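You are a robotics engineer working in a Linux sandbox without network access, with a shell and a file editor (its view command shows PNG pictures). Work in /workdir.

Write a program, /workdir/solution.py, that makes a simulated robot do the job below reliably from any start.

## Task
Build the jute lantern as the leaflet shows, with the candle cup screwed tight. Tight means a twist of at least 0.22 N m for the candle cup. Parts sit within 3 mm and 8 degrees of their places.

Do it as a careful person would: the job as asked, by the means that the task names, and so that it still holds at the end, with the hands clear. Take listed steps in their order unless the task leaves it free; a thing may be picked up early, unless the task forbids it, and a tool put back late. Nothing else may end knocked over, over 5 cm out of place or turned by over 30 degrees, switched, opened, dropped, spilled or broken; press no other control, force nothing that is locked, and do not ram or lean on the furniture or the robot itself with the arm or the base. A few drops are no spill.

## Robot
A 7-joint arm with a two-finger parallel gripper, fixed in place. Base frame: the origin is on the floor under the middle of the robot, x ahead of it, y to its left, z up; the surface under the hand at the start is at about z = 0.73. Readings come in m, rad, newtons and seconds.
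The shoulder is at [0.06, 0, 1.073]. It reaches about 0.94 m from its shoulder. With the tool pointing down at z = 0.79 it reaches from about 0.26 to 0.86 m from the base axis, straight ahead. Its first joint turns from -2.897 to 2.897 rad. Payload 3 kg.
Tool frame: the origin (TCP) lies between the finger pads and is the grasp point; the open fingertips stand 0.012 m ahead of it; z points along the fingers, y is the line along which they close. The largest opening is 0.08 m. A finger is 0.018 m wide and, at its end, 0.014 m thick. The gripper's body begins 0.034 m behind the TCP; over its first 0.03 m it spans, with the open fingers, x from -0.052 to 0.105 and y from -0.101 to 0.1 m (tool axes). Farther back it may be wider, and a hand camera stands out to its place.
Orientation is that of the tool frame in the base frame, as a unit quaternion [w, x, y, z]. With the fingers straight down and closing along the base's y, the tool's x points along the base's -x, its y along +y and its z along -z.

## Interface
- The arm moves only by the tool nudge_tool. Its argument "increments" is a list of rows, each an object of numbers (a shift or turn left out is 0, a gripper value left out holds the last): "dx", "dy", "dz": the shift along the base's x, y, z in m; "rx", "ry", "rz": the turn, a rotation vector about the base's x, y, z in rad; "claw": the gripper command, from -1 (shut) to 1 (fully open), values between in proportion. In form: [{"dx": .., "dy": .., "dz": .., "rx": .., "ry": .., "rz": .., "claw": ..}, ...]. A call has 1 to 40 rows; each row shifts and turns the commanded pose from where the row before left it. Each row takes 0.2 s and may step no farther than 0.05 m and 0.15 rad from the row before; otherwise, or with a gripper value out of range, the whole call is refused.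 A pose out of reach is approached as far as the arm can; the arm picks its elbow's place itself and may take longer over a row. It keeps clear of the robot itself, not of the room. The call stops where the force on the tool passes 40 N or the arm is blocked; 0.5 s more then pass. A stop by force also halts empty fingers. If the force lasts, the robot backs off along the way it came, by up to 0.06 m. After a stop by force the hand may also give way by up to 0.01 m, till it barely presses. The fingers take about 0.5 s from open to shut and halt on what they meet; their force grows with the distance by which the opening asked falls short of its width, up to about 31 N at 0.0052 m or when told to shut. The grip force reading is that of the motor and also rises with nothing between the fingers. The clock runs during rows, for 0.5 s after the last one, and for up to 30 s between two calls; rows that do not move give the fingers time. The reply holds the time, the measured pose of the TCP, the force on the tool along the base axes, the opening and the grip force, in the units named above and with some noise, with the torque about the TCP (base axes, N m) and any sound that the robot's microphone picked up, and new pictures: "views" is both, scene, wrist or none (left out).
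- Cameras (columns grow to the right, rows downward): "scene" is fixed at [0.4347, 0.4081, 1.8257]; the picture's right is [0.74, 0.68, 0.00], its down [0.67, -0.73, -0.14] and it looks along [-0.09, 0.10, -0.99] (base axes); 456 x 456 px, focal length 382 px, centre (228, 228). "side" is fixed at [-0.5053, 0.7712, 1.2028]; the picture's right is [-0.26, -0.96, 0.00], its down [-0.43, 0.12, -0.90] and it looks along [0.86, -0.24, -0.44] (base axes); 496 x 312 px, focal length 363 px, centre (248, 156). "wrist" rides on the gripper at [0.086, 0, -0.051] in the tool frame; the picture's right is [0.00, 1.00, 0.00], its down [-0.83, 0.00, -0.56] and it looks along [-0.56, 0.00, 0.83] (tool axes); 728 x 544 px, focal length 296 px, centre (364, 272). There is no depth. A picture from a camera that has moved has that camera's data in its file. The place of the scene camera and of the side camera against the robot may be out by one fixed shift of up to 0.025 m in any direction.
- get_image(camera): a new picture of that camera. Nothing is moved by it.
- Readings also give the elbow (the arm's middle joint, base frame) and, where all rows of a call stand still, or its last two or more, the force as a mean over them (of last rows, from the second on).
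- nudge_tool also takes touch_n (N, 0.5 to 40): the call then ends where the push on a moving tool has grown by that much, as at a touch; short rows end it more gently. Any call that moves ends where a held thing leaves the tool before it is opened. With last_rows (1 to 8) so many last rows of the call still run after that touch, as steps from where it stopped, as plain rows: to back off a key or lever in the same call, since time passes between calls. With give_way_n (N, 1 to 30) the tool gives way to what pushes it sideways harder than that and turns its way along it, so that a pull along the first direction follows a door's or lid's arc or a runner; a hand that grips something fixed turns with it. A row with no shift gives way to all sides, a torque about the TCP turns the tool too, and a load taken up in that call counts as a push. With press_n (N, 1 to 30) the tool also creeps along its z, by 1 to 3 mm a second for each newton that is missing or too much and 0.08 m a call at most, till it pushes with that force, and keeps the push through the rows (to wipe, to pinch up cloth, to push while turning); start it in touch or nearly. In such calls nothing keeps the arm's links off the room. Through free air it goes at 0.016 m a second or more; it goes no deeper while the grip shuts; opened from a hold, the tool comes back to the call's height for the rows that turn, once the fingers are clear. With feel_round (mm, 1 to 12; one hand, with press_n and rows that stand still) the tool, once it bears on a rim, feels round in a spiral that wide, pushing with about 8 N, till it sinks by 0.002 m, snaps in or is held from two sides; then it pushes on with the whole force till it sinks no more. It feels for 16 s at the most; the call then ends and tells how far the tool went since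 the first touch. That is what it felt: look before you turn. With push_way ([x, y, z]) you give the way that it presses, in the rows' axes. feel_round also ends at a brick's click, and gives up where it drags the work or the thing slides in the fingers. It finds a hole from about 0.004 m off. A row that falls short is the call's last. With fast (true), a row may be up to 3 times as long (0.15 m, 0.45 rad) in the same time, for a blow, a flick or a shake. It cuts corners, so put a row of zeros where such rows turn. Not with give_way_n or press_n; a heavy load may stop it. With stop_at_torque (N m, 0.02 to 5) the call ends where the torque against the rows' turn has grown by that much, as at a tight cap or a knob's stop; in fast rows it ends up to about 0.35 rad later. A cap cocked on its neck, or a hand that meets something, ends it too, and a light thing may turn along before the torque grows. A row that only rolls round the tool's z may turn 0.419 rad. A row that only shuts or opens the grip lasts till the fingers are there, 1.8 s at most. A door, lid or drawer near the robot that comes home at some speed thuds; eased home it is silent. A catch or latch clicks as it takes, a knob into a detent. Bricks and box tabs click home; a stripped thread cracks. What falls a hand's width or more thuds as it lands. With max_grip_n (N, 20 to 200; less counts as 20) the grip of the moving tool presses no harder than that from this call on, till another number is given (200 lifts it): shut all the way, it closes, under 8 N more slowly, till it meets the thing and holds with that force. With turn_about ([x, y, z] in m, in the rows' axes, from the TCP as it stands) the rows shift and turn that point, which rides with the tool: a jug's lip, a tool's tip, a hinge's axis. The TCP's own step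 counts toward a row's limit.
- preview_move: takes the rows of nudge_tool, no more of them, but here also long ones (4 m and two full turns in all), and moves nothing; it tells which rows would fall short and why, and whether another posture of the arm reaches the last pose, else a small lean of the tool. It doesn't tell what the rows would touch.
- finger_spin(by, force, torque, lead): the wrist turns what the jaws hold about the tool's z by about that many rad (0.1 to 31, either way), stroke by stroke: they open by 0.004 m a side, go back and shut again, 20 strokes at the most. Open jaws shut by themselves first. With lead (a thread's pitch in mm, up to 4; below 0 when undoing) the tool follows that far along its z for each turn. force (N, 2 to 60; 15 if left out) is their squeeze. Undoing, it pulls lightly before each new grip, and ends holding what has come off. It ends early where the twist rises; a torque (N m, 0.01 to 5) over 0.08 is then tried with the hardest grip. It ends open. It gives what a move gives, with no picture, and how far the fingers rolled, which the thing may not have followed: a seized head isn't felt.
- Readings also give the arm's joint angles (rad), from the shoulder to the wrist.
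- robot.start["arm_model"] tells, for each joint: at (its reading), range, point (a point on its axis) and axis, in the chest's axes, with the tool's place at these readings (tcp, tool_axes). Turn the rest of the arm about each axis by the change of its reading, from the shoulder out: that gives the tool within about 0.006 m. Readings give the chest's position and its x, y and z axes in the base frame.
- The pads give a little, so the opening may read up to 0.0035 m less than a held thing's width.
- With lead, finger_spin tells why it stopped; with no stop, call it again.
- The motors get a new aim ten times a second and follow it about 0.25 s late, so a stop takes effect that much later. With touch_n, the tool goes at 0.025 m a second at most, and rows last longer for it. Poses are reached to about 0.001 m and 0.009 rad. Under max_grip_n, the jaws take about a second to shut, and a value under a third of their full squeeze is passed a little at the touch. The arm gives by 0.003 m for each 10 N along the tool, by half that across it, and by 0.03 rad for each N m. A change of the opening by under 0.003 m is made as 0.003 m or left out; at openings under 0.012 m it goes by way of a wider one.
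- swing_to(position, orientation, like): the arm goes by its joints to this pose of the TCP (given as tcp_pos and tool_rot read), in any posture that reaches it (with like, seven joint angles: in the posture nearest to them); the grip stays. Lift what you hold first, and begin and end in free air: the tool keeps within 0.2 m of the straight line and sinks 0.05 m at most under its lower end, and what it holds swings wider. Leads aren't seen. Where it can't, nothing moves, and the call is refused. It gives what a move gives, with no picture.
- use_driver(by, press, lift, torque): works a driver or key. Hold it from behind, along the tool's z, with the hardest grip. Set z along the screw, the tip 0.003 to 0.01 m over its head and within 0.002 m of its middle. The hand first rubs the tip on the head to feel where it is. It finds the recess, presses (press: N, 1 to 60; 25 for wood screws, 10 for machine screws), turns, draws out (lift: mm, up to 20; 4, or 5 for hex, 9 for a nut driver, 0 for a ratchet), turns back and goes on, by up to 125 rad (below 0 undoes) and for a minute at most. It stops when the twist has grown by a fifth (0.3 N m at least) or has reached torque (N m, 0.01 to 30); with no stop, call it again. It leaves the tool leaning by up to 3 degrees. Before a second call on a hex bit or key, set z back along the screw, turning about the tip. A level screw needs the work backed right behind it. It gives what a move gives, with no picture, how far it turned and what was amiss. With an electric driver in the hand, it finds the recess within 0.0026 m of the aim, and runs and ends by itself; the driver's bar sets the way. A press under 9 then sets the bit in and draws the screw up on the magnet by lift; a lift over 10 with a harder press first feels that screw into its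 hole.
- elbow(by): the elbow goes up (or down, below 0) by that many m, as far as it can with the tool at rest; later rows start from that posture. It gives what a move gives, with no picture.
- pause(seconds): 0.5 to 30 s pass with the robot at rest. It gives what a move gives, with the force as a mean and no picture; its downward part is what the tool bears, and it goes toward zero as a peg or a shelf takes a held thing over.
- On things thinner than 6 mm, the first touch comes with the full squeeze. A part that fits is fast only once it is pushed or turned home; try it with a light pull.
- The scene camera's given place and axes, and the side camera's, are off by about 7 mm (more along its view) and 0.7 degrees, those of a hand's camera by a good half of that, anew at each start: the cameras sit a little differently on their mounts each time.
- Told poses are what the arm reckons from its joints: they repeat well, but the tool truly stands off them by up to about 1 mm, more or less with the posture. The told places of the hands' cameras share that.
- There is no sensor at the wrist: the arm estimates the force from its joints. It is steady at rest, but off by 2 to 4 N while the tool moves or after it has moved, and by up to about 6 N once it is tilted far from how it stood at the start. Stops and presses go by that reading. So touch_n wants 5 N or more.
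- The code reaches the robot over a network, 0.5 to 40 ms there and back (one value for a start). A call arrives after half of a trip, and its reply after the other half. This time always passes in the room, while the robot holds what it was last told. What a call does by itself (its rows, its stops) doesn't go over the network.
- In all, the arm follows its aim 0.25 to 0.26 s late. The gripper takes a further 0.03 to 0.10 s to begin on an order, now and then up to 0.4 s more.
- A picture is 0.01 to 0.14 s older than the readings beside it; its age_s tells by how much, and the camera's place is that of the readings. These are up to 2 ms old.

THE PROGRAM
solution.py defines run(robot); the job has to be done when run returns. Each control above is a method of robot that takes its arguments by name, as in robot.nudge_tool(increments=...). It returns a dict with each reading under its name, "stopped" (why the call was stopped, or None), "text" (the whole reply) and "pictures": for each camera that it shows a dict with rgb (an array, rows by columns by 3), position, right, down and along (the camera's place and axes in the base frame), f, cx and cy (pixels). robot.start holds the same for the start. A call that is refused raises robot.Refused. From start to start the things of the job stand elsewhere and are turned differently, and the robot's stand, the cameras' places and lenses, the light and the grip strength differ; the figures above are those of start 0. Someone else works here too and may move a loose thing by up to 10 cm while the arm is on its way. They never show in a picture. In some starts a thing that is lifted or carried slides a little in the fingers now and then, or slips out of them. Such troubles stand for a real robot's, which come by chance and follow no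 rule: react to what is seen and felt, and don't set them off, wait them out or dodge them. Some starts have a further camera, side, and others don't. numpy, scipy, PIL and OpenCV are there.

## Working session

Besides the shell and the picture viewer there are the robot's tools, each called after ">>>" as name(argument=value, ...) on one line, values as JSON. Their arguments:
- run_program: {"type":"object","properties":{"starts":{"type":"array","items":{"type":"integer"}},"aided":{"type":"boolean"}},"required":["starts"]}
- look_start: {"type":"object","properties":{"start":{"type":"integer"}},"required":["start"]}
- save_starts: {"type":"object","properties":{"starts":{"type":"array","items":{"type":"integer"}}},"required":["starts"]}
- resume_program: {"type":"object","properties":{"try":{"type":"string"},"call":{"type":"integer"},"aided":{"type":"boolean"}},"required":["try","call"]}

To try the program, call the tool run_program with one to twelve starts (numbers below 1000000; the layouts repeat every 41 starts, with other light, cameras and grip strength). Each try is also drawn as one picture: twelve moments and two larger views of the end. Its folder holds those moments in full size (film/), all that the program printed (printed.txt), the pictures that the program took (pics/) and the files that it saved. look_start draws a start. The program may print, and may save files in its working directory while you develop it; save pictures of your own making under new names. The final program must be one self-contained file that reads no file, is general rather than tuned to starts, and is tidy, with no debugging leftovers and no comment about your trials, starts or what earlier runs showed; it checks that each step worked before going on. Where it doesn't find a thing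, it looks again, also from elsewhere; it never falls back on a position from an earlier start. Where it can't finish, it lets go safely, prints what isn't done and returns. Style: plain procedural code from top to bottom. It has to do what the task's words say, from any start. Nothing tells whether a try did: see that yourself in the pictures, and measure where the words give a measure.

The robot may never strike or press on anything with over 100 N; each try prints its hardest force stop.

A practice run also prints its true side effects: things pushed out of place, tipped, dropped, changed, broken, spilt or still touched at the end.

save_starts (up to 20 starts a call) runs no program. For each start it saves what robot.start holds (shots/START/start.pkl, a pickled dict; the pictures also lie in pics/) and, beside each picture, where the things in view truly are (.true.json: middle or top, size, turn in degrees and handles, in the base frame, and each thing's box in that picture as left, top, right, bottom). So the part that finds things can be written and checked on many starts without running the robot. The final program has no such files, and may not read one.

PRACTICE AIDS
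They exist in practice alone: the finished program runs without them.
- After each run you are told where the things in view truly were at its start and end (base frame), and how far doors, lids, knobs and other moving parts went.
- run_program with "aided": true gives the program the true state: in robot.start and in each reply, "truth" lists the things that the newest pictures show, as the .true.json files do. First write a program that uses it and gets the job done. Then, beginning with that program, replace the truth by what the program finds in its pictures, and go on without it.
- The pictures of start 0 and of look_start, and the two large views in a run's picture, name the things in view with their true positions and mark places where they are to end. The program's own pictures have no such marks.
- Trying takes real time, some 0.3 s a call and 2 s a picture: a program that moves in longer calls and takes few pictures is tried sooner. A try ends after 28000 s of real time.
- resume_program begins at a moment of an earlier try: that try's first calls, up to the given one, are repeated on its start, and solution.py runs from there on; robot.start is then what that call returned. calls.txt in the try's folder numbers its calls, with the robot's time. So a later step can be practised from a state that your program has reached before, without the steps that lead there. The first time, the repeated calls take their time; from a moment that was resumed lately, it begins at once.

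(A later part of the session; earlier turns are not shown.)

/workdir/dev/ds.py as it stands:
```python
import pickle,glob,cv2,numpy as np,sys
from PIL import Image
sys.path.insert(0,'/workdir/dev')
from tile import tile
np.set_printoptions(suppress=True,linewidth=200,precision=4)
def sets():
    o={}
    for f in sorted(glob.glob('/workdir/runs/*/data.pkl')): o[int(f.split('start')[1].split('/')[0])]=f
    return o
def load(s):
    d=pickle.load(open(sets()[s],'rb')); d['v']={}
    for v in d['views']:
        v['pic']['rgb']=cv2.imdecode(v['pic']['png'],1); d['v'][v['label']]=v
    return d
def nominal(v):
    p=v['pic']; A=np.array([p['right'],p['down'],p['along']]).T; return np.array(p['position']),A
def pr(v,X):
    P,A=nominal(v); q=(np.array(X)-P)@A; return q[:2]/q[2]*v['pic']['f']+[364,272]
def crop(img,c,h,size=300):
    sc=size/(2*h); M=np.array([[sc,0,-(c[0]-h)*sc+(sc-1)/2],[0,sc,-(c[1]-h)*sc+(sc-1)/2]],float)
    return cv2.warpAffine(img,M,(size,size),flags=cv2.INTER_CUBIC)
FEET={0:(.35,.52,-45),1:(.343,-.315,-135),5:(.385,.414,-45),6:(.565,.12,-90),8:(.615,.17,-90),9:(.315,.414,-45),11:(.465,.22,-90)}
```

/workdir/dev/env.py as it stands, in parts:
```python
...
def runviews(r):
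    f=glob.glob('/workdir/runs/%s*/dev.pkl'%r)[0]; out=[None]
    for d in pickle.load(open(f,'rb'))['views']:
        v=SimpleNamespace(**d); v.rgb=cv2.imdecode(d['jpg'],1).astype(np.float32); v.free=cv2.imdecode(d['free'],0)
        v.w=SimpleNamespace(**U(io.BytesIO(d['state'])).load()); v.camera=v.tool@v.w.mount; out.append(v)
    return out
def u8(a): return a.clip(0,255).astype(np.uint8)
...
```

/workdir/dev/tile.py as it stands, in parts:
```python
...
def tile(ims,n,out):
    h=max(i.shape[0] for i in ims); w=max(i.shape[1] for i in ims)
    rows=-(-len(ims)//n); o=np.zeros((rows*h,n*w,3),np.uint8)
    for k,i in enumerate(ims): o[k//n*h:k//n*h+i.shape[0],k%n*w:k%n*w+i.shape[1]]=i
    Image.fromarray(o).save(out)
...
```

```bash
cd /workdir && cat src/70_place.py src/90_run.py; cat build.sh; cat dev/debug.py; cat dev/env.py
```

```text
# ---------------------------------------------------------------- putting a part on the lantern

def locate(w, views):
    """Measures where the lantern stands: by its floor once that is on, before by its rod and top ring."""
    parts = built(w)
    views = [without(view, parts[len(RINGS) + 1:] + ([thing(w.held.kind, view.tool @ w.held.pose)] if w.held else []))
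             for view in views]
    if len(parts) > len(RINGS):
        seat = w.built[len(RINGS)].pose
        pose, edges = fit(views, FLOOR.form, w.foot @ seat, [0.002, 0.002, 0.001, 0.003, 0.003, 0.02], (5, 3, 2, 1.5, 1, 1))
        pose = pose @ np.linalg.inv(seat)
    else:
        stack = BASE + sum(item.kind.height for item in parts)
        rod = [(0.0069, stack + 0.002, SHOULDER - 0.001)] * 2 * (stack < SHOULDER - 0.01)
        form = shape(ring(0.0647, 0.022)[::4], ring(0.0021, STUD), ring(0.0061, SHOULDER), light=0.4,
                     barrels=rod + [(0.0029, TENON + 0.001, STUD - 0.002)] * 4)
        pose, edges = fit(views, form, w.foot, [0.002, 0.002, 0.001, 0.002, 0.002, 0], (5, 3, 2, 1.5, 1, 1))
    if edges < 0.2:
        raise Trouble("the lantern is not where it was")
    w.foot = pose


def measure_tenon(w):
    """Turns the foot's frame so that it is square with the tenon."""
    top, side, views = apply(w.foot, UP * TENON), side_of(w.foot[:3, 3]), []
    for yaw in side + np.array([-0.3, 0.1, 0.5, 0.9, 1.3]):
        travel(w, frame(top + 0.04 * heading(yaw) + UP * 0.002, hand(yaw)), 0.08)
        views.append(snap(w))
    locate(w, views)
    w.foot = max((fit(views, SQUARE, w.foot @ upright([0, 0, 0], yaw), [0.0002, 0.0002, 0.0002, 0, 0, 0.1], (2, 1.5, 1, 1))
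                  for yaw in np.arange(0, np.pi / 2, 0.13)), key=lambda entry: entry[1])[0]


def line_up(w, seats, gap):
    """Brings the held part over the handiest of its seats (poses in the foot's frame) and measures both.

    Gives that seat; the part ends gap over it.
    """
    def tool_for(seat):
        return w.foot @ seat @ np.linalg.inv(w.held.pose)

    seat = w.aim = min(seats, key=lambda seat: strain(tool_for(seat)))
    over = shifted(tool_for(seat), UP * gap)
    travel(w, within_reach(shifted(over, -0.06 * unit(over[:3, 0] * [1, 1, 0]))))
    first = snap(w)
    go(w, over, step=0.015)
    second = snap(w)
    check_grip(w, second)
    locate(w, [first, second])
    go(w, shifted(tool_for(seat), UP * gap), step=0.005)
    return seat, tool_for(seat)


def spiral(count, spacing):
    """Level shifts that cover a spot evenly, from its middle outwards."""
    return [heading(2.4 * k) * spacing * 0.56 * np.sqrt(k + 1) * (k > 0) for k in range(count)]


def insert(w, goal, mouth, depth, tries):
    """Lowers the tool to the goal; where the part catches, it rises a little and tries the next of these changes.

    The part may catch from mouth over the goal on, and is in when it is less than depth over it.
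    """
    go(w, shifted(goal, UP * (mouth + 0.006)), step=0.005)
    for change in tries:
        aim = frame(goal[:3, 3] + change[:3, 3], change[:3, :3] @ goal[:3, :3])
        move(w, at_height(aim, max(w.tool[2, 3] + 0.002, goal[2, 3] + mouth + 0.002)), 0.002)
        if feel(w, aim, 0.0012) or w.tool[2, 3] < goal[2, 3] + depth:
            return
    raise Trouble(f"the {w.held.kind.name} does not go in")


def is_seated(w, kind, seat):
    """Looks, from up to three sides, whether the part is on its seat."""
    pose = w.foot @ seat
    top = apply(pose, UP * kind.face)
    play = 0.0001 if any(kind is other for other in RINGS) else 0.001
    for yaw in yaw_of(w.tool[:3, :3] @ FLIP), side_of(top), side_of(top) + 1.6:
        travel(w, lifted_clear(w, facing(w, hand(yaw), top, 0.17, 0.6), 0.08, [thing(kind, pose)]), 0.08)
        view = snap(w)
        found, edges = fit([view], kind.form, pose, [play, play, 0.002, 0.01, 0.01, 0.03 * bool(kind.period)], (4, 3, 2, 1.5, 1))
        if edges * likeness(w, view, kind, found) > 0.15 and np.linalg.norm(apply(found, UP * kind.face) - top) < 0.003:
            return True
    return False


def confirm(w, kind, seat):
    if not is_seated(w, kind, seat):
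        raise Trouble(f"the {kind.name} is not on its seat")
    w.built.append(thing(kind, seat))


def turns(position, count):
    return [upright(position, 2 * np.pi * k / count) for k in range(count)]


def thread_ring(w, kind):
    """Takes a drum or disc as far down the rod as the hand can follow, and lets it slide home."""
    pick(w, kind)
    height = BASE + sum(item.kind.height for item in w.built)
    seat, goal = line_up(w, turns(UP * height, 16), STUD - height + 0.03)
    lowest = max(goal[2, 3], apply(w.foot, UP * STUD)[2] - 0.03)
    mouth = goal[2, 3] + SHOULDER - height - lowest
    go(w, shifted(goal, UP * (STUD - height + 0.004)), step=0.005)
    if not feel(w, at_height(goal, lowest + mouth + 0.006)):
        raise Trouble(f"the {kind.name} caught on the top of the rod")
    insert(w, at_height(goal, lowest), mouth, mouth - 0.005, [frame(shift) for shift in spiral(12, 0.0012)])
    let_go(w)
    confirm(w, kind, seat)


def fit_floor(w, kind):
    measure_tenon(w)
    pick(w, kind)
    seat, goal = line_up(w, turns(UP * SHOULDER, 4), 0.06)
    go(w, shifted(goal, UP * (STUD - SHOULDER + 0.004)), step=0.005)
    tries = [upright(shift, yaw) for yaw in (0, 0.06, -0.06) for shift in spiral(12, 0.0006)]
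    insert(w, shifted(goal, -UP * 0.002), TENON - SHOULDER + 0.002, 0.005, tries)
    let_go(w)
    confirm(w, kind, seat)


def screw_cup(w, kind):
    """Sets the cup on the stud, spins it down till the twist rises, and draws it tight."""
    pick(w, kind)
    seat, goal = line_up(w, turns(UP * TENON, 16), 0.05)
    insert(w, goal, 0.011, 0.0075, [frame(shift) for shift in spiral(12, 0.0012)])
    follow(w, [w.tool] * 5, press_n=6)
    w.held, start = None, yaw_of(w.foot[:3, :3])
    for attempt in range(10):
        reply = take_reply(w, w.robot.finger_spin(by=6.3, force=20, torque=0.3, lead=1.0))
        if "torque asked" in (reply["stopped"] or "") and w.tool[2, 3] < goal[2, 3] + 0.0025:
            if draw_tight(w, start):
                break
        go(w, frame(w.tool[:3, 3], goal[:3, :3]), opening=0.06)
    else:
        raise Trouble("the candle cup does not come tight")
    go(w, shifted(w.tool, UP * 0.035), step=0.01)
    confirm(w, kind, seat)


def draw_tight(w, start):
    """Turns the cup on until the whole lantern turns with it, which takes well over the twist asked for."""
    go(w, frame(w.tool[:3, 3], hand(side_of(w.tool[:3, 3]) + 1.6)), opening=0.06)
    grip(w, 0.0)
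    for _ in range(6):
        follow(w, [frame(w.tool[:3, 3], turn(-UP * 0.05 * k) @ w.tool[:3, :3]) for k in range(1, 6)])
        locate(w, [without(snap(w), [thing(CUP, shifted(w.foot, UP * TENON))])])
        turned = wrap(start - yaw_of(w.foot[:3, :3]))
        if turned > 0.16:
            break
    grip(w, 0.06)
    return turned > 0.09


def set_candle(w, kind):
    pick(w, kind)
    seat, goal = line_up(w, turns(UP * (TENON + 0.0115), 16), 0.04)
    insert(w, shifted(goal, -UP * 0.003), 0.016, 0.007, [frame(shift) for shift in spiral(15, 0.001)])
    let_go(w)
    confirm(w, kind, seat)


def set_panel(w, kind):
    pick(w, kind)
    side = (0, 2, 1, 3)[4 - to_do(w, PANEL)] * np.pi / 2
    place = heading(side) * SLOT + UP * (SHOULDER + 0.0055)
    seat, goal = line_up(w, [upright(place, side + way * np.pi / 2) for way in (-1, 1)], 0.1)
    insert(w, shifted(goal, -UP * 0.003), 0.016, 0.007, [frame(shift) for shift in spiral(25, 0.0007)])
    let_go(w)
    confirm(w, kind, seat)


def set_roof(w, kind):
    pick(w, kind)
    seat, goal = line_up(w, turns(UP * (SHOULDER + 0.0955 - 0.008), 4), 0.04)
    insert(w, shifted(goal, -UP * 0.003), 0.012, 0.007, [frame(shift) for shift in spiral(12, 0.002)])
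    let_go(w)
    confirm(w, kind, seat)


# ---------------------------------------------------------------- the job

STEPS = ([(kind, thread_ring) for kind in RINGS] + [(FLOOR, fit_floor), (CUP, screw_cup), (CANDLE, set_candle)]
         + [(PANEL, set_panel)] * 4 + [(ROOF, set_roof)])


def free_hand(w):
    """Sets down what the hand holds, opens it and takes it up out of the way."""
    if w.held:
        feel(w, shifted(w.tool, UP * 0.04))
        put_back(w)
    grip(w, min(0.08, w.width + 0.01))
    feel(w, within_reach(at_height(w.tool, max(w.tool[2, 3] + 0.01, 1.03))), 0.005)


def recover(w, kind):
    """Gets ready for another attempt: everything is looked for afresh, and the part may have reached its seat."""
    aim, w.aim = None if w.held else w.aim, None
    free_hand(w)
    w.loose = []
    find_lantern_again(w)
    if aim is not None and kind is not CUP and is_seated(w, kind, aim):
        w.built.append(thing(kind, aim))


def build(w):
    """Puts on part after part; a step that goes wrong is tried again."""
    setbacks = 0
    while len(w.built) < len(STEPS):
        kind, step = STEPS[len(w.built)]
        try:
            if setbacks:
                recover(w, kind)
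            if STEPS[len(w.built):] and STEPS[len(w.built)][0] is kind:
                step(w, kind)
            setbacks, w.aim = 0, None
        except Trouble as trouble:
            setbacks += 1
            if setbacks > 6:
                raise
            print(f"Trying again, because {trouble}.")


def run(robot):
    w = SimpleNamespace(robot=robot, plan=[kind for kind, _ in STEPS], held=None, aim=None, built=[], loose=[], fixed=[],
                        mistaken=[], leaflet=np.zeros((0, 3)), foot=frame([0, 0, 0]))
    picture = take_reply(w, robot.start)["pictures"]["wrist"]
    w.mount = w.told_mount = np.linalg.inv(w.tool) @ frame(picture["position"], camera_axes(picture))
    try:
        get_bearings(w)
        build(w)
        print("The lantern is built.")
    except Trouble as trouble:
        print(f"Giving up, because {trouble}. Not done: {', '.join(kind.name for kind in w.plan[len(w.built):])}.")
    free_hand(w)
#!/bin/bash
# build.sh            dev build
# build.sh final      clean build
# build.sh RUN CALL [experiment.py]   dev build that resumes
cd /workdir
if [ "$1" = final ]; then cat src/*.py > solution.py; exit; fi
cat src/*.py dev/debug.py > solution.py
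if [ -n "$2" ]; then python - "$1" "$2" >> solution.py <<'P'
import pickle,sys,base64,zlib
d=pickle.load(open(sys.argv[1]+'/dev.pkl','rb')); c=int(sys.argv[2])
s=d['states'].get(c) or [v for v in d['views'] if v['call']==c][0]['state']
print('RESUME=(%d,%r)'%(c,base64.b64encode(zlib.compress(s)).decode()))
P
fi
if [ -n "$3" ]; then cat $3 >> solution.py; fi


# ================================================================ development hooks
import pickle, base64, time, zlib, traceback
np.set_printoptions(suppress=True, linewidth=200, precision=4)
D = SimpleNamespace(calls=0, views=[], log=open('log.txt', 'w'), truth={}, fits=[], t0=time.time())
KINDS = {k.name: k for k in (FOOT, BROWN, RED, YELLOW, WHITE, DISC, FLOOR, CUP, CANDLE, PANEL, ROOF, PEG)}
def mm(v): return np.round(np.array(v) * 1000, 1).tolist()
def log(*a):
    print(f'[{D.calls} v{len(D.views)}]', *a, file=D.log); D.log.flush()
class P(pickle.Pickler):
    def persistent_id(s, o):
        if isinstance(o, SimpleNamespace) and hasattr(o, 'paint') and KINDS.get(o.name) is o: return o.name
class U(pickle.Unpickler):
    def persistent_load(s, n): return KINDS[n]
def dumps(o):
    import io; b = io.BytesIO(); P(b).dump(o); return b.getvalue()
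def loads(b):
    import io; return U(io.BytesIO(b)).load()
def state(w): return dumps({k: v for k, v in vars(w).items() if k not in ('robot', 'reply')})
class Counting:
    def __init__(s, r): s.r = r; s.start = r.start; s.Refused = r.Refused
    def __getattr__(s, n):
        f = getattr(s.r, n)
        def g(**k):
            D.calls += 1; r = f(**k)
            if r.get('heard'): log('HEARD', r['heard'])
            if n != 'nudge_tool' and 'tcp_pos' in r: log(n, k if n != 'swing_to' else '', r['stopped'], r['tcp_pos'], r.get('fingers rolled'), np.round(r['joint angles'], 2))
            elif r['stopped'] and 'stop_at_torque' not in k: log('  stop', r['stopped'][:60] if 'changed by' not in r['stopped'] else '', r['tcp_pos'], r['force'], r['grip_width'])
            if r.get('truth') and r.get('pictures'): D.truth = r['truth']['things'] if isinstance(r['truth'], dict) else r['truth']
            return r
        return g
_snap = snap
def snap(w):
    v = _snap(w)
    D.views.append(dict(jpg=cv2.imencode('.png', v.rgb.astype(np.uint8))[1], tool=v.tool, camera=v.camera, f=v.f, centre=v.centre,
                        free=cv2.imencode('.png', v.free)[1], width=w.width, by=traceback.extract_stack()[-2].name, state=state(w), truth=D.truth, call=D.calls))
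    return v
_fit = fit
def fit(*a, **k):
    r = _fit(*a, **k); D.fits.append(r); return r
_like = likeness
def likeness(*a):
    D.like = _like(*a); return D.like
def near(name, p):
    T = [t for t in D.truth if name.split()[-1] in t['name']]
    if not T: return None
    t = min(T, key=lambda t: np.linalg.norm(np.array(t['centre']) - p))
    return t
def err(kind, pose):
    c = apply(pose, UP * kind.height / 2); t = near(kind.name, c)
    if not t: return ''
    return 'err %s yaw %.1f' % (mm(c - t['centre']), np.degrees(wrap(yaw_of(pose[:3, :3]) - np.radians(t['yaw']), kind.period or 1e-9)))
def hook(name, after=None, before=None):
    f = globals()[name]
    def g(w, *a, **k):
        b = before(w, *a) if before else None
        try: r = f(w, *a, **k)
        except Trouble as e:
            log('TROUBLE in', name, e, 'last fit', round(D.fits[-1][1], 2) if D.fits else ''); raise
        if after: log(name, after(w, r, b, *a))
        return r
    globals()[name] = g
E_ = lambda: 'e=%.2f' % D.fits[-1][1]
hook('get_bearings', lambda w, r, b: f"{E_()} foot {mm(w.foot[:3,3])} mount {mm((np.linalg.inv(w.told_mount)@w.mount)[:3,3])} depth {np.degrees(bearing(w.depth)):.1f} leaflet {len(w.leaflet)}")
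hook('survey', lambda w, r, b, k: ' '.join(f"{i.kind.name.split()[0] if 'drum' in i.kind.name else i.kind.name.split()[-1]}{np.round(i.pose[:2,3]*1000).astype(int).tolist()}".replace(' ','') for i in w.loose))
hook('examine', lambda w, r, b, i: f"{i.kind.name} {E_()} at {mm(i.pose[:3,3])} lean {np.degrees(np.linalg.norm(lean_of(i.pose[:3,2]))):.1f} {err(i.kind,i.pose)} pitch {np.degrees(np.arccos(-r[0][2,2])):.0f} open {r[1]:.3f} wrist {wrist_angle(w.tool):.1f} room {mm(clearance(i.pose@r[0],r[1],obstacles(w,i.pose[:3,3],but=i)))}")
hook('pick', lambda w, r, b, k: f"{E_()} bias {mm(w.held.bias[:3,3])} width {mm(w.width)} f {w.reply['finger_force']} inhand {mm(w.held.pose[:3,3])} j {np.round(w.reply['joint angles'],1)}")
def _cg(w, r, b, v):
    best = max(D.fits[b[1]:], key=lambda e: e[1]); s = np.linalg.inv(v.tool) @ best[0] @ w.held.bias; k = w.held.kind
    return f"e={best[1]:.2f} n={len(D.fits)-b[1]} slide {mm(apply(s,UP*k.face)-apply(b[0],UP*k.face))} twist {np.degrees(turn_of(s[:3,:3]@b[0][:3,:3].T)).round(1)} {err(k,v.tool@w.held.pose)}"
hook('check_grip', _cg, lambda w, v: (w.held.pose.copy(), len(D.fits)))
hook('locate', lambda w, r, b, v: f"{E_()} top {mm(apply(w.foot,UP*TENON))} moved {mm(apply(w.foot,UP*TENON)-apply(b,UP*TENON))} yaw {np.degrees(yaw_of(w.foot[:3,:3])):.1f} lean {np.degrees(lean_of(w.foot[:3,2])[:2]).round(2)}", lambda w, v: w.foot.copy())
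hook('measure_tenon', lambda w, r, b: f"yaw {np.degrees(yaw_of(w.foot[:3,:3])):.1f} true {(near('foot',w.foot[:3,3]) or {}).get('yaw')}")
hook('insert', lambda w, r, b, g, *a: f"calls {D.calls-b} off {mm(w.tool[:3,3]-g[:3,3])} F {w.reply['force']}", lambda w, *a: D.calls)
hook('is_seated', lambda w, r, b, k, s, *a: f"{r} {k.name} views {len(D.views)-b} like {D.like:.2f} {E_()} off {mm(apply(D.fits[-1][0],UP*k.face)-apply(w.foot@s,UP*k.face))} {err(k,w.foot@s)} t={w.reply['t']:.0f} real={time.time()-D.t0:.0f}", lambda w, *a: len(D.views))
hook('draw_tight', lambda w, r, b, s: f"{r} turned {np.degrees(s-yaw_of(w.foot[:3,:3])):.1f} {[(t['name'][-4:],t['yaw']) for t in D.truth if t['name'][-4:] in (' cup','loor','foot')]}")
hook('find_lantern_again', lambda w, r, b: f'{mm(w.foot[:3,3])}')
hook('put_back', lambda w, r, b: 'ok')
STATES = {}
def _step(f):
    def g(w, kind):
        STATES[D.calls] = state(w); log('=====', len(w.built), kind.name); return f(w, kind)
    return g
STEPS = [(k, _step(f)) for k, f in STEPS]
_run = run
def run(robot):
    robot = Counting(robot)
    try:
        if 'RESUME' in globals():
            D.calls = RESUME[0]; w = SimpleNamespace(**loads(zlib.decompress(base64.b64decode(RESUME[1]))), robot=robot); w.aim = getattr(w, 'aim', None); take_reply(w, robot.start)
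            globals().get('experiment', build)(w)
        else: _run(robot)
    except Exception: print(traceback.format_exc()[-100:]); log(traceback.format_exc()[-100:] if 'Trouble' in traceback.format_exc()[-150:] else traceback.format_exc()[-900:])
    finally: pickle.dump(dict(views=D.views, states=STATES), open('dev.pkl', 'wb'))
import glob,sys
sys.path.insert(0,'/workdir/dev')
from ds import *
for _f in sorted(glob.glob('/workdir/src/*.py')): exec(compile(open(_f).read(),_f,'exec'))
NOM=frame([0.0861,0,-0.0525],np.array([[0,1,0],[-0.8269,0,-0.5624],[-0.5624,0,0.8269]]).T)
_u,_,_vt=np.linalg.svd(NOM[:3,:3]); NOM[:3,:3]=_u@_vt
def mk(v,mount=NOM): return make_view(SimpleNamespace(tool=v['tool'],width=v['width'],mount=mount,told_mount=NOM),v['pic'])
import os
MOUNTS=pickle.load(open('/workdir/dev/mounts.pkl','rb')) if os.path.exists('/workdir/dev/mounts.pkl') else {}
def kind(t):
    n=t['name']
    if 'drum' in n: return {58:'brown',52:'red',46:'yellow',40:'white'}[round(t['size'][0]*1000)] if round(t['size'][0]*1000) in(58,52,46,40) else 'drum?'
    for k in('disc','floor','cup','candle','panel','roof'):
        if k in n: return k
def partviews(kinds,starts=None):
    for s in starts or sorted(sets()):
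        d=load(s)
        for k,t in enumerate(d['parts']):
            if kind(t) in kinds:
                V=[mk(d['v']['part%s%d'%(a,k)],MOUNTS[s]) for a in 'AB']
                if np.linalg.norm(V[1].tool[:2,3]-t['centre'][:2])<.005: yield s,t,V

def overlay(view,form,pose,size=400,h=None,c=None,show=True):
    pts,px,n,dark=outline(view,form,pose)
    if not len(px): return np.zeros((size,size,3),np.uint8)
    if c is None: c=(px.min(0)+px.max(0))/2
    if h is None: h=(px.max(0)-px.min(0)).max()/2*1.15+6
    img=view.rgb.copy(); img[view.free==0]*=0.75
    im=crop(np.clip(img*min(2.0,150/max(40,crop(img,c,h,20).mean())),0,255).astype(np.uint8),c,h,size); sc=size/(2*h)
    off,cl=nearest_edges(view,form,px,n,dark,1)
    for p,o,k in zip(px,off,cl):
        q=(p-c+h)*sc+(sc-1)/2
        if show: cv2.circle(im,tuple((q*16).astype(int).tolist()),14,(0,255,0) if k>.3 and abs(o)<.7 else (255,0,0) if k>.3 else (0,100,255),-1,cv2.LINE_AA,4)
    return im

import io
KINDS = {k.name: k for k in (FOOT, BROWN, RED, YELLOW, WHITE, DISC, FLOOR, CUP, CANDLE, PANEL, ROOF, PEG)}
class U(pickle.Unpickler):
    def persistent_load(s, n): return KINDS[n]
def runviews(r):
    f=glob.glob('/workdir/runs/%s*/dev.pkl'%r)[0]; out=[None]
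    for d in pickle.load(open(f,'rb'))['views']:
        v=SimpleNamespace(**d); v.rgb=cv2.imdecode(d['jpg'],1).astype(np.float32); v.free=cv2.imdecode(d['free'],0)
        v.w=SimpleNamespace(**U(io.BytesIO(d['state'])).load()); v.camera=v.tool@v.w.mount; out.append(v)
    return out
def u8(a): return a.clip(0,255).astype(np.uint8)
def mm(v): return np.round(np.array(v) * 1000, 1).tolist()
```

```bash
cd /workdir && ls runs | tail -12; cut -c1-230 runs/026_start3/log.txt | tail -60
```

```text
019_start8
019_start9
020_start1
021_start1
022_start1
023_start1
024_start1
025_start1
026_start0
026_start2
026_start3
026_start7
[372 v93] pick e=0.78 bias [0.1, 0.1, -0.2] width 27.4 f 34.2 inhand [0.5, 0.2, 21.2] j [ 0.9  0.3 -0.3  2.7  0.4  0.2 -1.5]
[378 v95] check_grip e=0.72 n=1 slide [0.1, -0.1, -0.1] twist [ 0.   0.1 -0. ] err [-0.3, -0.1, -1.0] yaw -0.1
[378 v95] TROUBLE in locate the lantern is not where it was last fit 0.2
[382 v95]   stop  [0.3929, 0.2196, 0.7583] [-0.3, 0.3, 0.4] 0.0274
[384 v95] put_back ok
[390 v96] find_lantern_again [349.4, 449.0, 730.0]
[390 v96] ===== 7 floor
[401 v101] locate e=0.43 top [349.6, 449.0, 884.9] moved [0.2, 0.1, -1.1] yaw 44.4 lean [-0.06  0.02]
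[401 v101] measure_tenon yaw 44.4 true -45.0
[414 v105] survey floor[392,219] roof[512,99] cup[476,323] candle[612,173] panel[616,251] panel[654,286] panel[519,350] panel[554,385]
[419 v107] examine floor e=0.87 at [392.9, 219.2, 737.5] lean 0.0 err [-0.1, 0.2, -0.5] yaw -0.5 pitch 0 open 0.036 wrist 0.4 room 20.0
[425 v108] pick e=0.77 bias [0.2, 0.2, -0.2] width 27.4 f 33.7 inhand [-0.2, 0.2, 21.9] j [ 0.7  0.3 -0.1  2.7  0.1  0.2 -1.2]
[431 v110] check_grip e=0.72 n=1 slide [0.1, -0.0, -0.1] twist [ 0.  0. -0.] err [-0.4, -0.2, -0.1] yaw 0.2
[431 v110] locate e=0.29 top [349.5, 447.4, 884.7] moved [-0.0, -1.6, -0.4] yaw 44.4 lean [-0.02  0.03]
[436 v110] insert calls 3 off [0.2, 1.0, 1.8] F [0.5, 3.3, 4.4]
[440 v111] is_seated True floor views 1 like 1.00 e=0.90 off [0.3, 1.4, -0.0] err [-0.5, -1.6, -0.3] yaw -0.6 t=794 real=802
[440 v111] ===== 8 candle cup
[447 v113] examine candle cup e=0.69 at [475.9, 322.8, 738.1] lean 0.0 err [-0.1, -0.2, 0.1] yaw 0.0 pitch 11 open 0.060 wrist -0.7 room 3.299999952316284
[453 v114] pick e=0.89 bias [-1.3, -1.3, 0.9] width 42.3 f 34.0 inhand [2.9, 0.1, 21.9] j [ 0.6  0.5  0.   2.4  0.2  0.1 -0.3]
[459 v116] check_grip e=0.79 n=1 slide [-0.4, 0.0, 0.3] twist [-0.1 -0.1  0. ] err [0.2, -0.3, 0.0] yaw 0.0
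[459 v116] locate e=0.82 top [349.8, 448.7, 884.7] moved [0.3, 1.3, 0.1] yaw 44.9 lean [ 0.02 -0.08]
[463 v116]   stop  [0.3504, 0.447, 0.9121] [0.2, 1.6, -2.0] 0.0423
[463 v116] insert calls 3 off [-0.1, -0.2, 5.3] F [0.2, 1.6, -2.0]
[465 v116] finger_spin {'by': 6.3, 'force': 20, 'torque': 0.3, 'lead': 1.0} None [0.3498, 0.4483, 0.9098] 6.301 [ 0.58  0.18  0.39  2.36  0.21  0.51 -1.15]
[467 v116] finger_spin {'by': 6.3, 'force': 20, 'torque': 0.3, 'lead': 1.0} None [0.3501, 0.4478, 0.9103] 6.301 [ 0.46  0.19  0.51  2.36  0.17  0.5  -1.12]
[469 v116] finger_spin {'by': 6.3, 'force': 20, 'torque': 0.3, 'lead': 1.0} None [0.3503, 0.4475, 0.9121] 6.301 [ 0.4   0.19  0.57  2.36  0.13  0.51 -1.08]
[471 v116] finger_spin {'by': 6.3, 'force': 20, 'torque': 0.3, 'lead': 1.0} it turns too hard, or the strokes slip, at about 0.14 N m [0.353, 0.4466, 0.9218] 4.625 [ 0.47  0.17  0.49  2.34  0.19  0.56 -0.38]
[473 v116] finger_spin {'by': 6.3, 'force': 20, 'torque': 0.3, 'lead': 1.0} the jaws are shut, and hold nothing [0.3513, 0.4454, 0.9237] 0.0 [ 0.38  0.16  0.59  2.36  0.16  0.55 -1.14]
[475 v116] finger_spin {'by': 6.3, 'force': 20, 'torque': 0.3, 'lead': 1.0} the jaws are shut, and hold nothing [0.351, 0.446, 0.9243] 0.0 [ 0.38  0.16  0.59  2.36  0.16  0.54 -1.13]
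[477 v116] finger_spin {'by': 6.3, 'force': 20, 'torque': 0.3, 'lead': 1.0} the jaws are shut, and hold nothing [0.351, 0.446, 0.9243] 0.0 [ 0.38  0.16  0.59  2.36  0.16  0.54 -1.13]
[479 v116] finger_spin {'by': 6.3, 'force': 20, 'torque': 0.3, 'lead': 1.0} the jaws are shut, and hold nothing [0.3512, 0.4459, 0.9243] 0.0 [ 0.38  0.16  0.59  2.36  0.16  0.55 -1.14]
[481 v116] finger_spin {'by': 6.3, 'force': 20, 'torque': 0.3, 'lead': 1.0} the jaws are shut, and hold nothing [0.3512, 0.4459, 0.9242] 0.0 [ 0.38  0.16  0.59  2.36  0.16  0.55 -1.14]
[483 v116] finger_spin {'by': 6.3, 'force': 20, 'torque': 0.3, 'lead': 1.0} the jaws are shut, and hold nothing [0.3513, 0.4459, 0.9242] 0.0 [ 0.38  0.16  0.58  2.36  0.15  0.54 -1.13]
[491 v118] find_lantern_again [350.0, 448.7, 728.7]
[491 v118] ===== 8 candle cup
[503 v121] swing_to  None [0.0565, 0.6866, 1.0798] None [ 1.63  0.3  -0.01  1.72 -0.32  0.9  -2.15]
[517 v125] swing_to  None [0.5252, 0.1832, 1.0809] None [ 0.39  0.06 -0.01  1.92  0.    1.51  0.01]
[531 v130] TROUBLE in survey no candle cup is to be seen last fit 0.18
[531 v130] TROUBLE in pick no candle cup is to be seen last fit 0.18
[539 v132] find_lantern_again [350.0, 448.7, 728.7]
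[539 v132] ===== 8 candle cup
[575 v144] TROUBLE in survey no candle cup is to be seen last fit 0.18
[575 v144] TROUBLE in pick no candle cup is to be seen last fit 0.18
[583 v146] find_lantern_again [350.0, 448.7, 728.7]
[583 v146] ===== 8 candle cup
[619 v158] TROUBLE in survey no candle cup is to be seen last fit 0.19
[619 v158] TROUBLE in pick no candle cup is to be seen last fit 0.19
[627 v160] find_lantern_again [350.0, 448.7, 728.7]
[627 v160] ===== 8 candle cup
[657 v169] swing_to  None [0.734, 0.0983, 1.0801] None [ 0.41  0.45 -0.22  1.45 -0.27  1.3  -1.4 ]
[665 v172] TROUBLE in survey no candle cup is to be seen last fit 0.16
[665 v172] TROUBLE in pick no candle cup is to be seen last fit 0.16
[673 v174] find_lantern_again [350.0, 448.7, 728.7]
[673 v174] ===== 8 candle cup
[709 v186] TROUBLE in survey no candle cup is to be seen last fit 0.19
[709 v186] TROUBLE in pick no candle cup is to be seen last fit 0.19
[717 v188] find_lantern_again [350.0, 448.7, 728.7]
[717 v188] ===== 8 candle cup
[753 v200] TROUBLE in survey no candle cup is to be seen last fit 0.09
[753 v200] TROUBLE in pick no candle cup is to be seen last fit 0.09
```

View /workdir/start0/pics/000_scene.png

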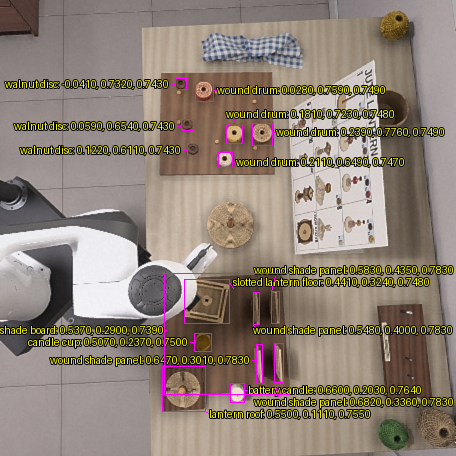

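```bash
cd /workdir && cut -c1-200 runs/026_start0/log.txt | head -14; echo; cut -c1-200 runs/026_start7/log.txt | grep -A14 "===== 8" | head -18; echo; cut -c1-200 runs/026_start2/log.txt | grep -A26 "===== 7" | head -44
```

```text
[20 v8] get_bearings e=0.50 foot [349.9, 519.8, 729.8] mount [-2.6, 1.1, -9.9] depth 43.5 leaflet 972
[20 v8] ===== 0 brown drum
[32 v12] survey floor[441,324] roof[550,113] cup[506,236] red[28,759] yellow[180,723] candle[660,203] white[211,649] brown[239,776] panel[647,300] panel[548,400] panel[683,336] panel[584,436] disc[59,
[37 v14] examine brown drum e=0.73 at [239.1, 775.6, 737.5] lean 0.0 err [0.1, -0.4, -0.5] yaw -0.0 pitch 11 open 0.074 wrist 2.0 room 14.699999809265137
[41 v14]   stop stopped in row 3: the held thing left the tool; the commande [0.2381, 0.7741, 0.7608] [0.7, 2.3, 2.6] 0.0498
[42 v14] TROUBLE in pick the fingers did not close on the brown drum last fit 0.73
[48 v15] find_lantern_again [349.7, 520.0, 730.0]
[48 v15] ===== 0 brown drum
[60 v19] survey floor[442,324] roof[550,113] cup[506,237] red[28,759] yellow[180,723] candle[660,203] white[211,649] brown[239,776] panel[647,300] panel[548,400] panel[682,336] panel[583,435] disc[59,
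[65 v21] examine brown drum e=0.76 at [239.0, 775.6, 737.4] lean 0.0 err [0.0, -0.4, -0.6] yaw -0.0 pitch 11 open 0.074 wrist 2.0 room 14.699999809265137
[69 v21]   stop stopped in row 3: the held thing left the tool; the commande [0.2381, 0.7735, 0.7597] [1.5, 1.4, 1.6] 0.0498
[70 v21] TROUBLE in pick the fingers did not close on the brown drum last fit 0.76
[76 v22] find_lantern_again [349.8, 519.8, 730.0]
[76 v22] ===== 0 brown drum

[275 v65] ===== 8 candle cup
[282 v67] examine candle cup e=0.76 at [467.6, 389.6, 738.2] lean 0.0 err [0.6, -0.4, 0.2] yaw 0.0 pitch 0 open 0.060 wrist -0.8 room 10.699999809265137
[288 v68] pick e=0.82 bias [-0.5, -0.5, 0.7] width 42.6 f 34.0 inhand [0.2, -0.2, 19.9] j [ 0.7  0.5  0.1  2.1 -0.1  0.4  0. ]
[294 v70] check_grip e=0.74 n=1 slide [-0.2, 0.2, 0.1] twist [0.3 0.2 0. ] err [0.3, -0.0, 0.0] yaw 0.0
[294 v70] locate e=0.86 top [350.1, 519.9, 885.2] moved [-0.3, 0.2, -0.7] yaw 43.7 lean [-0.04 -0.02]
[298 v70]   stop  [0.3507, 0.5207, 0.9148] [0.1, 0.4, 0.6] 0.0424
[300 v70]   stop  [0.3495, 0.5203, 0.9144] [-1.4, 0.6, -2.3] 0.0424
[302 v70]   stop  [0.3499, 0.5196, 0.9101] [2.1, 2.2, -0.1] 0.0424
[302 v70] insert calls 7 off [-0.0, -0.4, 5.0] F [2.1, 2.2, -0.1]
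[304 v70] finger_spin {'by': 6.3, 'force': 20, 'torque': 0.3, 'lead': 1.0} None [0.3501, 0.5191, 0.9096] 6.301 [ 0.65  0.38  0.43  2.04 -0.23  0.76 -0.7 ]
[306 v70] finger_spin {'by': 6.3, 'force': 20, 'torque': 0.3, 'lead': 1.0} None [0.3496, 0.5197, 0.9086] 6.301 [ 0.59  0.39  0.48  2.05 -0.27  0.74 -0.66]
[308 v70] finger_spin {'by': 6.3, 'force': 20, 'torque': 0.3, 'lead': 1.0} None [0.3499, 0.5198, 0.9073] 6.301 [ 0.56  0.4   0.52  2.05 -0.29  0.75 -0.66]
[310 v70] finger_spin {'by': 6.3, 'force': 20, 'torque': 0.3, 'lead': 1.0} None [0.35, 0.5195, 0.9062] 6.301 [ 0.55  0.4   0.53  2.05 -0.31  0.75 -0.64]
[312 v70] finger_spin {'by': 6.3, 'force': 20, 'torque': 0.3, 'lead': 1.0} the twist at the wrist rose to the torque asked for [0.3503, 0.5193, 0.9057] 1.868 [ 0.67  0.38  0.4   2.04 -0.22  0.75  0.15
[316 v71] locate e=0.78 top [349.9, 519.6, 885.4] moved [-0.2, -0.3, 0.1] yaw 43.4 lean [-0.05 -0.01]
--
[327 v75] ===== 8 candle cup
[339 v78] swing_to  None [0.0447, 0.7442, 1.0803] None [ 1.66  0.49 -0.03  1.44 -0.28  0.99 -2.19]

[254 v61] ===== 7 floor
[265 v66] locate e=0.37 top [279.2, 448.5, 884.9] moved [-0.1, 0.3, -0.4] yaw -0.0 lean [-0.06  0.01]
[265 v66] measure_tenon yaw 44.6 true -45.0
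[271 v68] examine floor e=0.75 at [326.6, 193.8, 736.9] lean 0.0 err [-0.4, -0.2, -1.1] yaw 0.3 pitch 0 open 0.036 wrist -0.3 room 20.0
[277 v69] pick e=0.70 bias [0.2, 0.3, -0.3] width 27.5 f 22.8 inhand [-0.3, 0.2, 21.2] j [ 0.5  0.2  0.1  2.9 -0.3  0.1 -0.3]
[283 v71] check_grip e=0.67 n=1 slide [0.1, -0.0, -0.1] twist [0.2 0.1 0. ] err [-0.3, -0.2, -1.0] yaw 0.5
[283 v71] locate e=0.23 top [279.2, 446.9, 885.0] moved [0.2, -1.6, -0.1] yaw 44.6 lean [-0.03  0.01]
[288 v71]   stop stopped in row 15: the force on the tool passed its limit at [0.2791, 0.4464, 0.9013] [-1.0, -0.5, 0.2] 0.0275
[290 v71]   stop stopped in row 9: the force on the tool passed its limit at  [0.2789, 0.4464, 0.9005] [-0.4, -0.1, 1.2] 0.0275
[292 v71]   stop  [0.2789, 0.4466, 0.9004] [0.0, -0.4, 1.6] 0.0275
[294 v71]   stop  [0.2791, 0.4478, 0.8959] [-2.5, 3.4, -2.3] 0.0275
[296 v71]   stop  [0.2795, 0.446, 0.8997] [-1.5, 1.0, 0.5] 0.0275
[298 v71]   stop  [0.2793, 0.446, 0.8991] [-1.6, -0.2, 0.2] 0.0275
[300 v71]   stop  [0.2793, 0.4476, 0.8905] [-1.5, 1.7, -1.7] 0.0275
[302 v71]   stop  [0.2792, 0.4474, 0.8904] [0.1, -0.6, 1.0] 0.0275
[304 v71]   stop  [0.2793, 0.4473, 0.8912] [0.2, 0.9, 0.6] 0.0275
[306 v71]   stop  [0.279, 0.4475, 0.8891] [0.9, 1.4, -0.3] 0.0275
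[306 v71] insert calls 21 off [-0.3, 1.0, 4.9] F [0.9, 1.4, -0.3]
[310 v72] is_seated True floor views 1 like 1.00 e=0.81 off [-0.0, 2.2, -1.0] err [0.2, -2.1, -0.0] yaw -0.4 t=513 real=673
[310 v72] ===== 8 candle cup
[315 v74] examine candle cup e=0.72 at [447.4, 266.5, 737.3] lean 0.0 err [-0.6, -0.5, -0.7] yaw 0.0 pitch 0 open 0.060 wrist -0.6 room 10.5
[321 v75] pick e=0.82 bias [-0.4, -0.4, 0.3] width 43.7 f 23.1 inhand [-0.2, 0.1, 20.2] j [ 0.4  0.4  0.2  2.5 -0.3  0.3  0. ]
[327 v77] check_grip e=0.76 n=1 slide [-0.3, 0.1, 0.2] twist [-0.   0.1 -0. ] err [-0.3, 0.4, -1.0] yaw 0.0
[327 v77] locate e=0.71 top [278.9, 448.9, 884.2] moved [-0.3, 2.0, -0.8] yaw 45.2 lean [-0.18 -0.11]
[331 v77]   stop  [0.2794, 0.4483, 0.9092] [-1.0, 0.3, 0.8] 0.0437
[331 v77] insert calls 3 off [0.3, -0.5, 4.9] F [-1.0, 0.3, 0.8]
[333 v77] finger_spin {'by': 6.3, 'force': 20, 'torque': 0.3, 'lead': 1.0} None [0.2795, 0.4481, 0.9076] 6.301 [ 0.52  0.14  0.59  2.4  -0.14  0.62 -0.72]
```

```bash
cd /workdir && for s in 0 3; do grep -n "left the tool" runs/026_start$s/calls.txt | head -2 | cut -c1-400; done; head -c 600 runs/026_start0/calls.txt; ls runs/026_start0; grep -h "^\[.*\] pick" runs/02[0126]*/log.txt | awk '{print $9,$10,$11,$12}' | sort -k2 -n | uniq | tr '\n' ';' | cut -c1-1500
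```

```text
1 2.7 s nudge_tool
2 3.5 s nudge_tool
3 4.2 s nudge_tool
4 6.3 s nudge_tool
5 7.0 s nudge_tool
6 7.8 s nudge_tool
7 10.5 s nudge_tool
8 11.3 s nudge_tool
9 12.0 s nudge_tool
10 15.0 s nudge_tool
11 15.7 s nudge_tool
12 16.4 s nudge_tool
13 18.7 s nudge_tool
14 19.4 s nudge_tool
15 21.6 s nudge_tool
16 22.3 s nudge_tool
17 24.3 s nudge_tool
18 25.0 s nudge_tool
19 27.1 s nudge_tool
20 27.8 s nudge_tool
21 35.9 s nudge_tool
22 36.6 s nudge_tool
23 37.4 s nudge_tool
24 41.3 s nudge_tool
25 42.1 s nudge_tool
26 42.8 s nudge_tool
27 46.9 s nudge_tool
28 47.6 s nudge_tool
29 48.3 s nudge_tool
30 51.calls.txt
dev.pkl
film
film.png
log.txt
pics
printed.txt
solution.py
[0.3, 0.0, 20.6] j;width 5.3 f 25.6;width 5.3 f 26.2;width 5.3 f 26.4;width 5.5 f 22.9;width 5.5 f 23.2;width 5.5 f 23.3;width 19.0 f 26.1;width 19.2 f 23.1;width 27.0 f 26.0;width 27.0 f 34.0;width 27.4 f 26.1;width 27.4 f 33.7;width 27.4 f 34.2;width 27.4 f 34.7;width 27.5 f 22.8;width 30.2 f 33.7;width 30.2 f 34.0;width 30.7 f 23.0;width 30.7 f 23.5;width 30.8 f 34.0;width 31.1 f 33.5;width 31.1 f 33.7;width 31.2 f 22.9;width 31.2 f 25.4;width 31.2 f 26.0;width 31.2 f 26.4;width 31.2 f 33.8;width 34.3 f 23.0;width 34.6 f 26.6;width 35.5 f 8.3;width 35.7 f 7.4;width 35.9 f 11.3;width 36.5 f 7.7;width 41.6 f 11.8;width 41.9 f 10.2;width 42.3 f 34.0;width 42.3 f 7.0;width 42.6 f 34.0;width 42.6 f 9.1;width 42.9 f 25.5;width 43.7 f 23.1;width 47.6 f 9.4;width 47.7 f 5.8;width 47.9 f 8.4;width 48.0 f 4.9;width 53.6 f 6.3;width 53.6 f 7.8;width 54.0 f 5.9;width 54.2 f 6.0;
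```

```bash
cd /workdir && cut -c1-200 runs/026_start3/log.txt | head -22; cut -c1-200 runs/026_start7/log.txt | grep -A24 "===== 8" | sed -n 15,22p; cat > /tmp/a.py <<'E'
exec(open('/workdir/dev/env.py').read())
V=runviews('026_start0')
tile([crop(u8(V[13].rgb),np.array([364,200]),170,480),crop(u8(V[14].rgb),np.array([364,230]),170,480)],2,'v/a.png')
E
python /tmp/a.py
```

```text
[20 v8] get_bearings e=0.50 foot [349.6, 449.1, 729.5] mount [-2.4, -3.7, 5.1] depth 45.4 leaflet 1080
[20 v8] ===== 0 brown drum
[32 v12] survey floor[392,219] roof[512,99] cup[476,324] red[23,700] yellow[75,760] candle[612,174] white[77,640] brown[282,632] panel[617,251] panel[653,286] panel[518,350] panel[660,273] disc[80,525
[37 v14] examine brown drum e=0.73 at [282.5, 632.0, 737.3] lean 0.0 err [-0.5, -0.0, -0.7] yaw -0.0 pitch 0 open 0.074 wrist -0.2 room 10.300000190734863
[41 v14]   stop stopped in row 3: the held thing left the tool; the commande [0.2828, 0.632, 0.7586] [-0.9, -1.3, 1.0] 0.0499
[42 v14] TROUBLE in pick the fingers did not close on the brown drum last fit 0.73
[48 v15] find_lantern_again [349.7, 449.3, 730.0]
[48 v15] ===== 0 brown drum
[60 v19] survey floor[392,219] roof[512,99] cup[475,324] red[22,700] yellow[74,760] candle[612,174] white[77,640] brown[282,632] panel[616,251] panel[654,286] panel[519,349] panel[554,387] disc[80,525
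[65 v21] examine brown drum e=0.77 at [282.4, 631.9, 737.3] lean 0.0 err [-0.6, -0.1, -0.7] yaw 0.0 pitch 0 open 0.074 wrist -0.2 room 10.399999618530273
[69 v21]   stop stopped in row 3: the held thing left the tool; the commande [0.2827, 0.6322, 0.7585] [-0.5, -1.7, 2.2] 0.0529
[71 v22] pick e=0.42 bias [0.0, -1.1, 0.2] width 53.6 f 6.3 inhand [0.1, -0.1, 21.5] j [ 1.2  0.8 -0.   1.7  0.   0.7 -0.6]
[77 v24] check_grip e=0.50 n=1 slide [-0.6, 0.4, 0.4] twist [ 0.1 -0.6 -0. ] err [-0.9, -0.0, -1.6] yaw -0.0
[77 v24] locate e=0.60 top [349.6, 449.2, 885.9] moved [-0.1, -0.1, -0.1] yaw 0.0 lean [0.01 0.01]
[83 v24] insert calls 3 off [-0.1, 0.5, -0.3] F [-0.7, 1.1, 0.8]
[87 v25] is_seated True brown drum views 1 like 0.90 e=0.62 off [0.1, 0.0, -0.8] err [-0.4, 0.2, -0.1] yaw -0.0 t=186 real=199
[87 v25] ===== 1 walnut disc
[93 v27] examine walnut disc e=0.66 at [80.1, 524.2, 737.3] lean 0.0 err [0.1, 0.2, -0.7] yaw 0.0 pitch 0 open 0.048 wrist 0.5 room 12.5
[96 v27]   stop  [0.0798, 0.5247, 0.7574] [-0.9, 1.2, 0.5] 0.0478
[96 v27] TROUBLE in pick the fingers touched something beside the walnut disc last fit 0.66
[102 v28] find_lantern_again [349.7, 449.1, 730.0]
[102 v28] ===== 1 walnut disc
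[316 v71] locate e=0.78 top [349.9, 519.6, 885.4] moved [-0.2, -0.3, 0.1] yaw 43.4 lean [-0.05 -0.01]
[318 v72] locate e=0.70 top [351.0, 518.6, 885.6] moved [1.0, -1.0, 0.2] yaw 36.9 lean [-0.09 -0.02]
[320 v73] TROUBLE in locate the lantern is not where it was last fit 0.19
[320 v73] TROUBLE in draw_tight the lantern is not where it was last fit 0.19
[327 v75] find_lantern_again [351.0, 518.3, 729.6]
[327 v75] ===== 8 candle cup
[339 v78] swing_to  None [0.0447, 0.7442, 1.0803] None [ 1.66  0.49 -0.03  1.44 -0.28  0.99 -2.19]
[365 v87] TROUBLE in survey no candle cup is to be seen last fit 0.1
```

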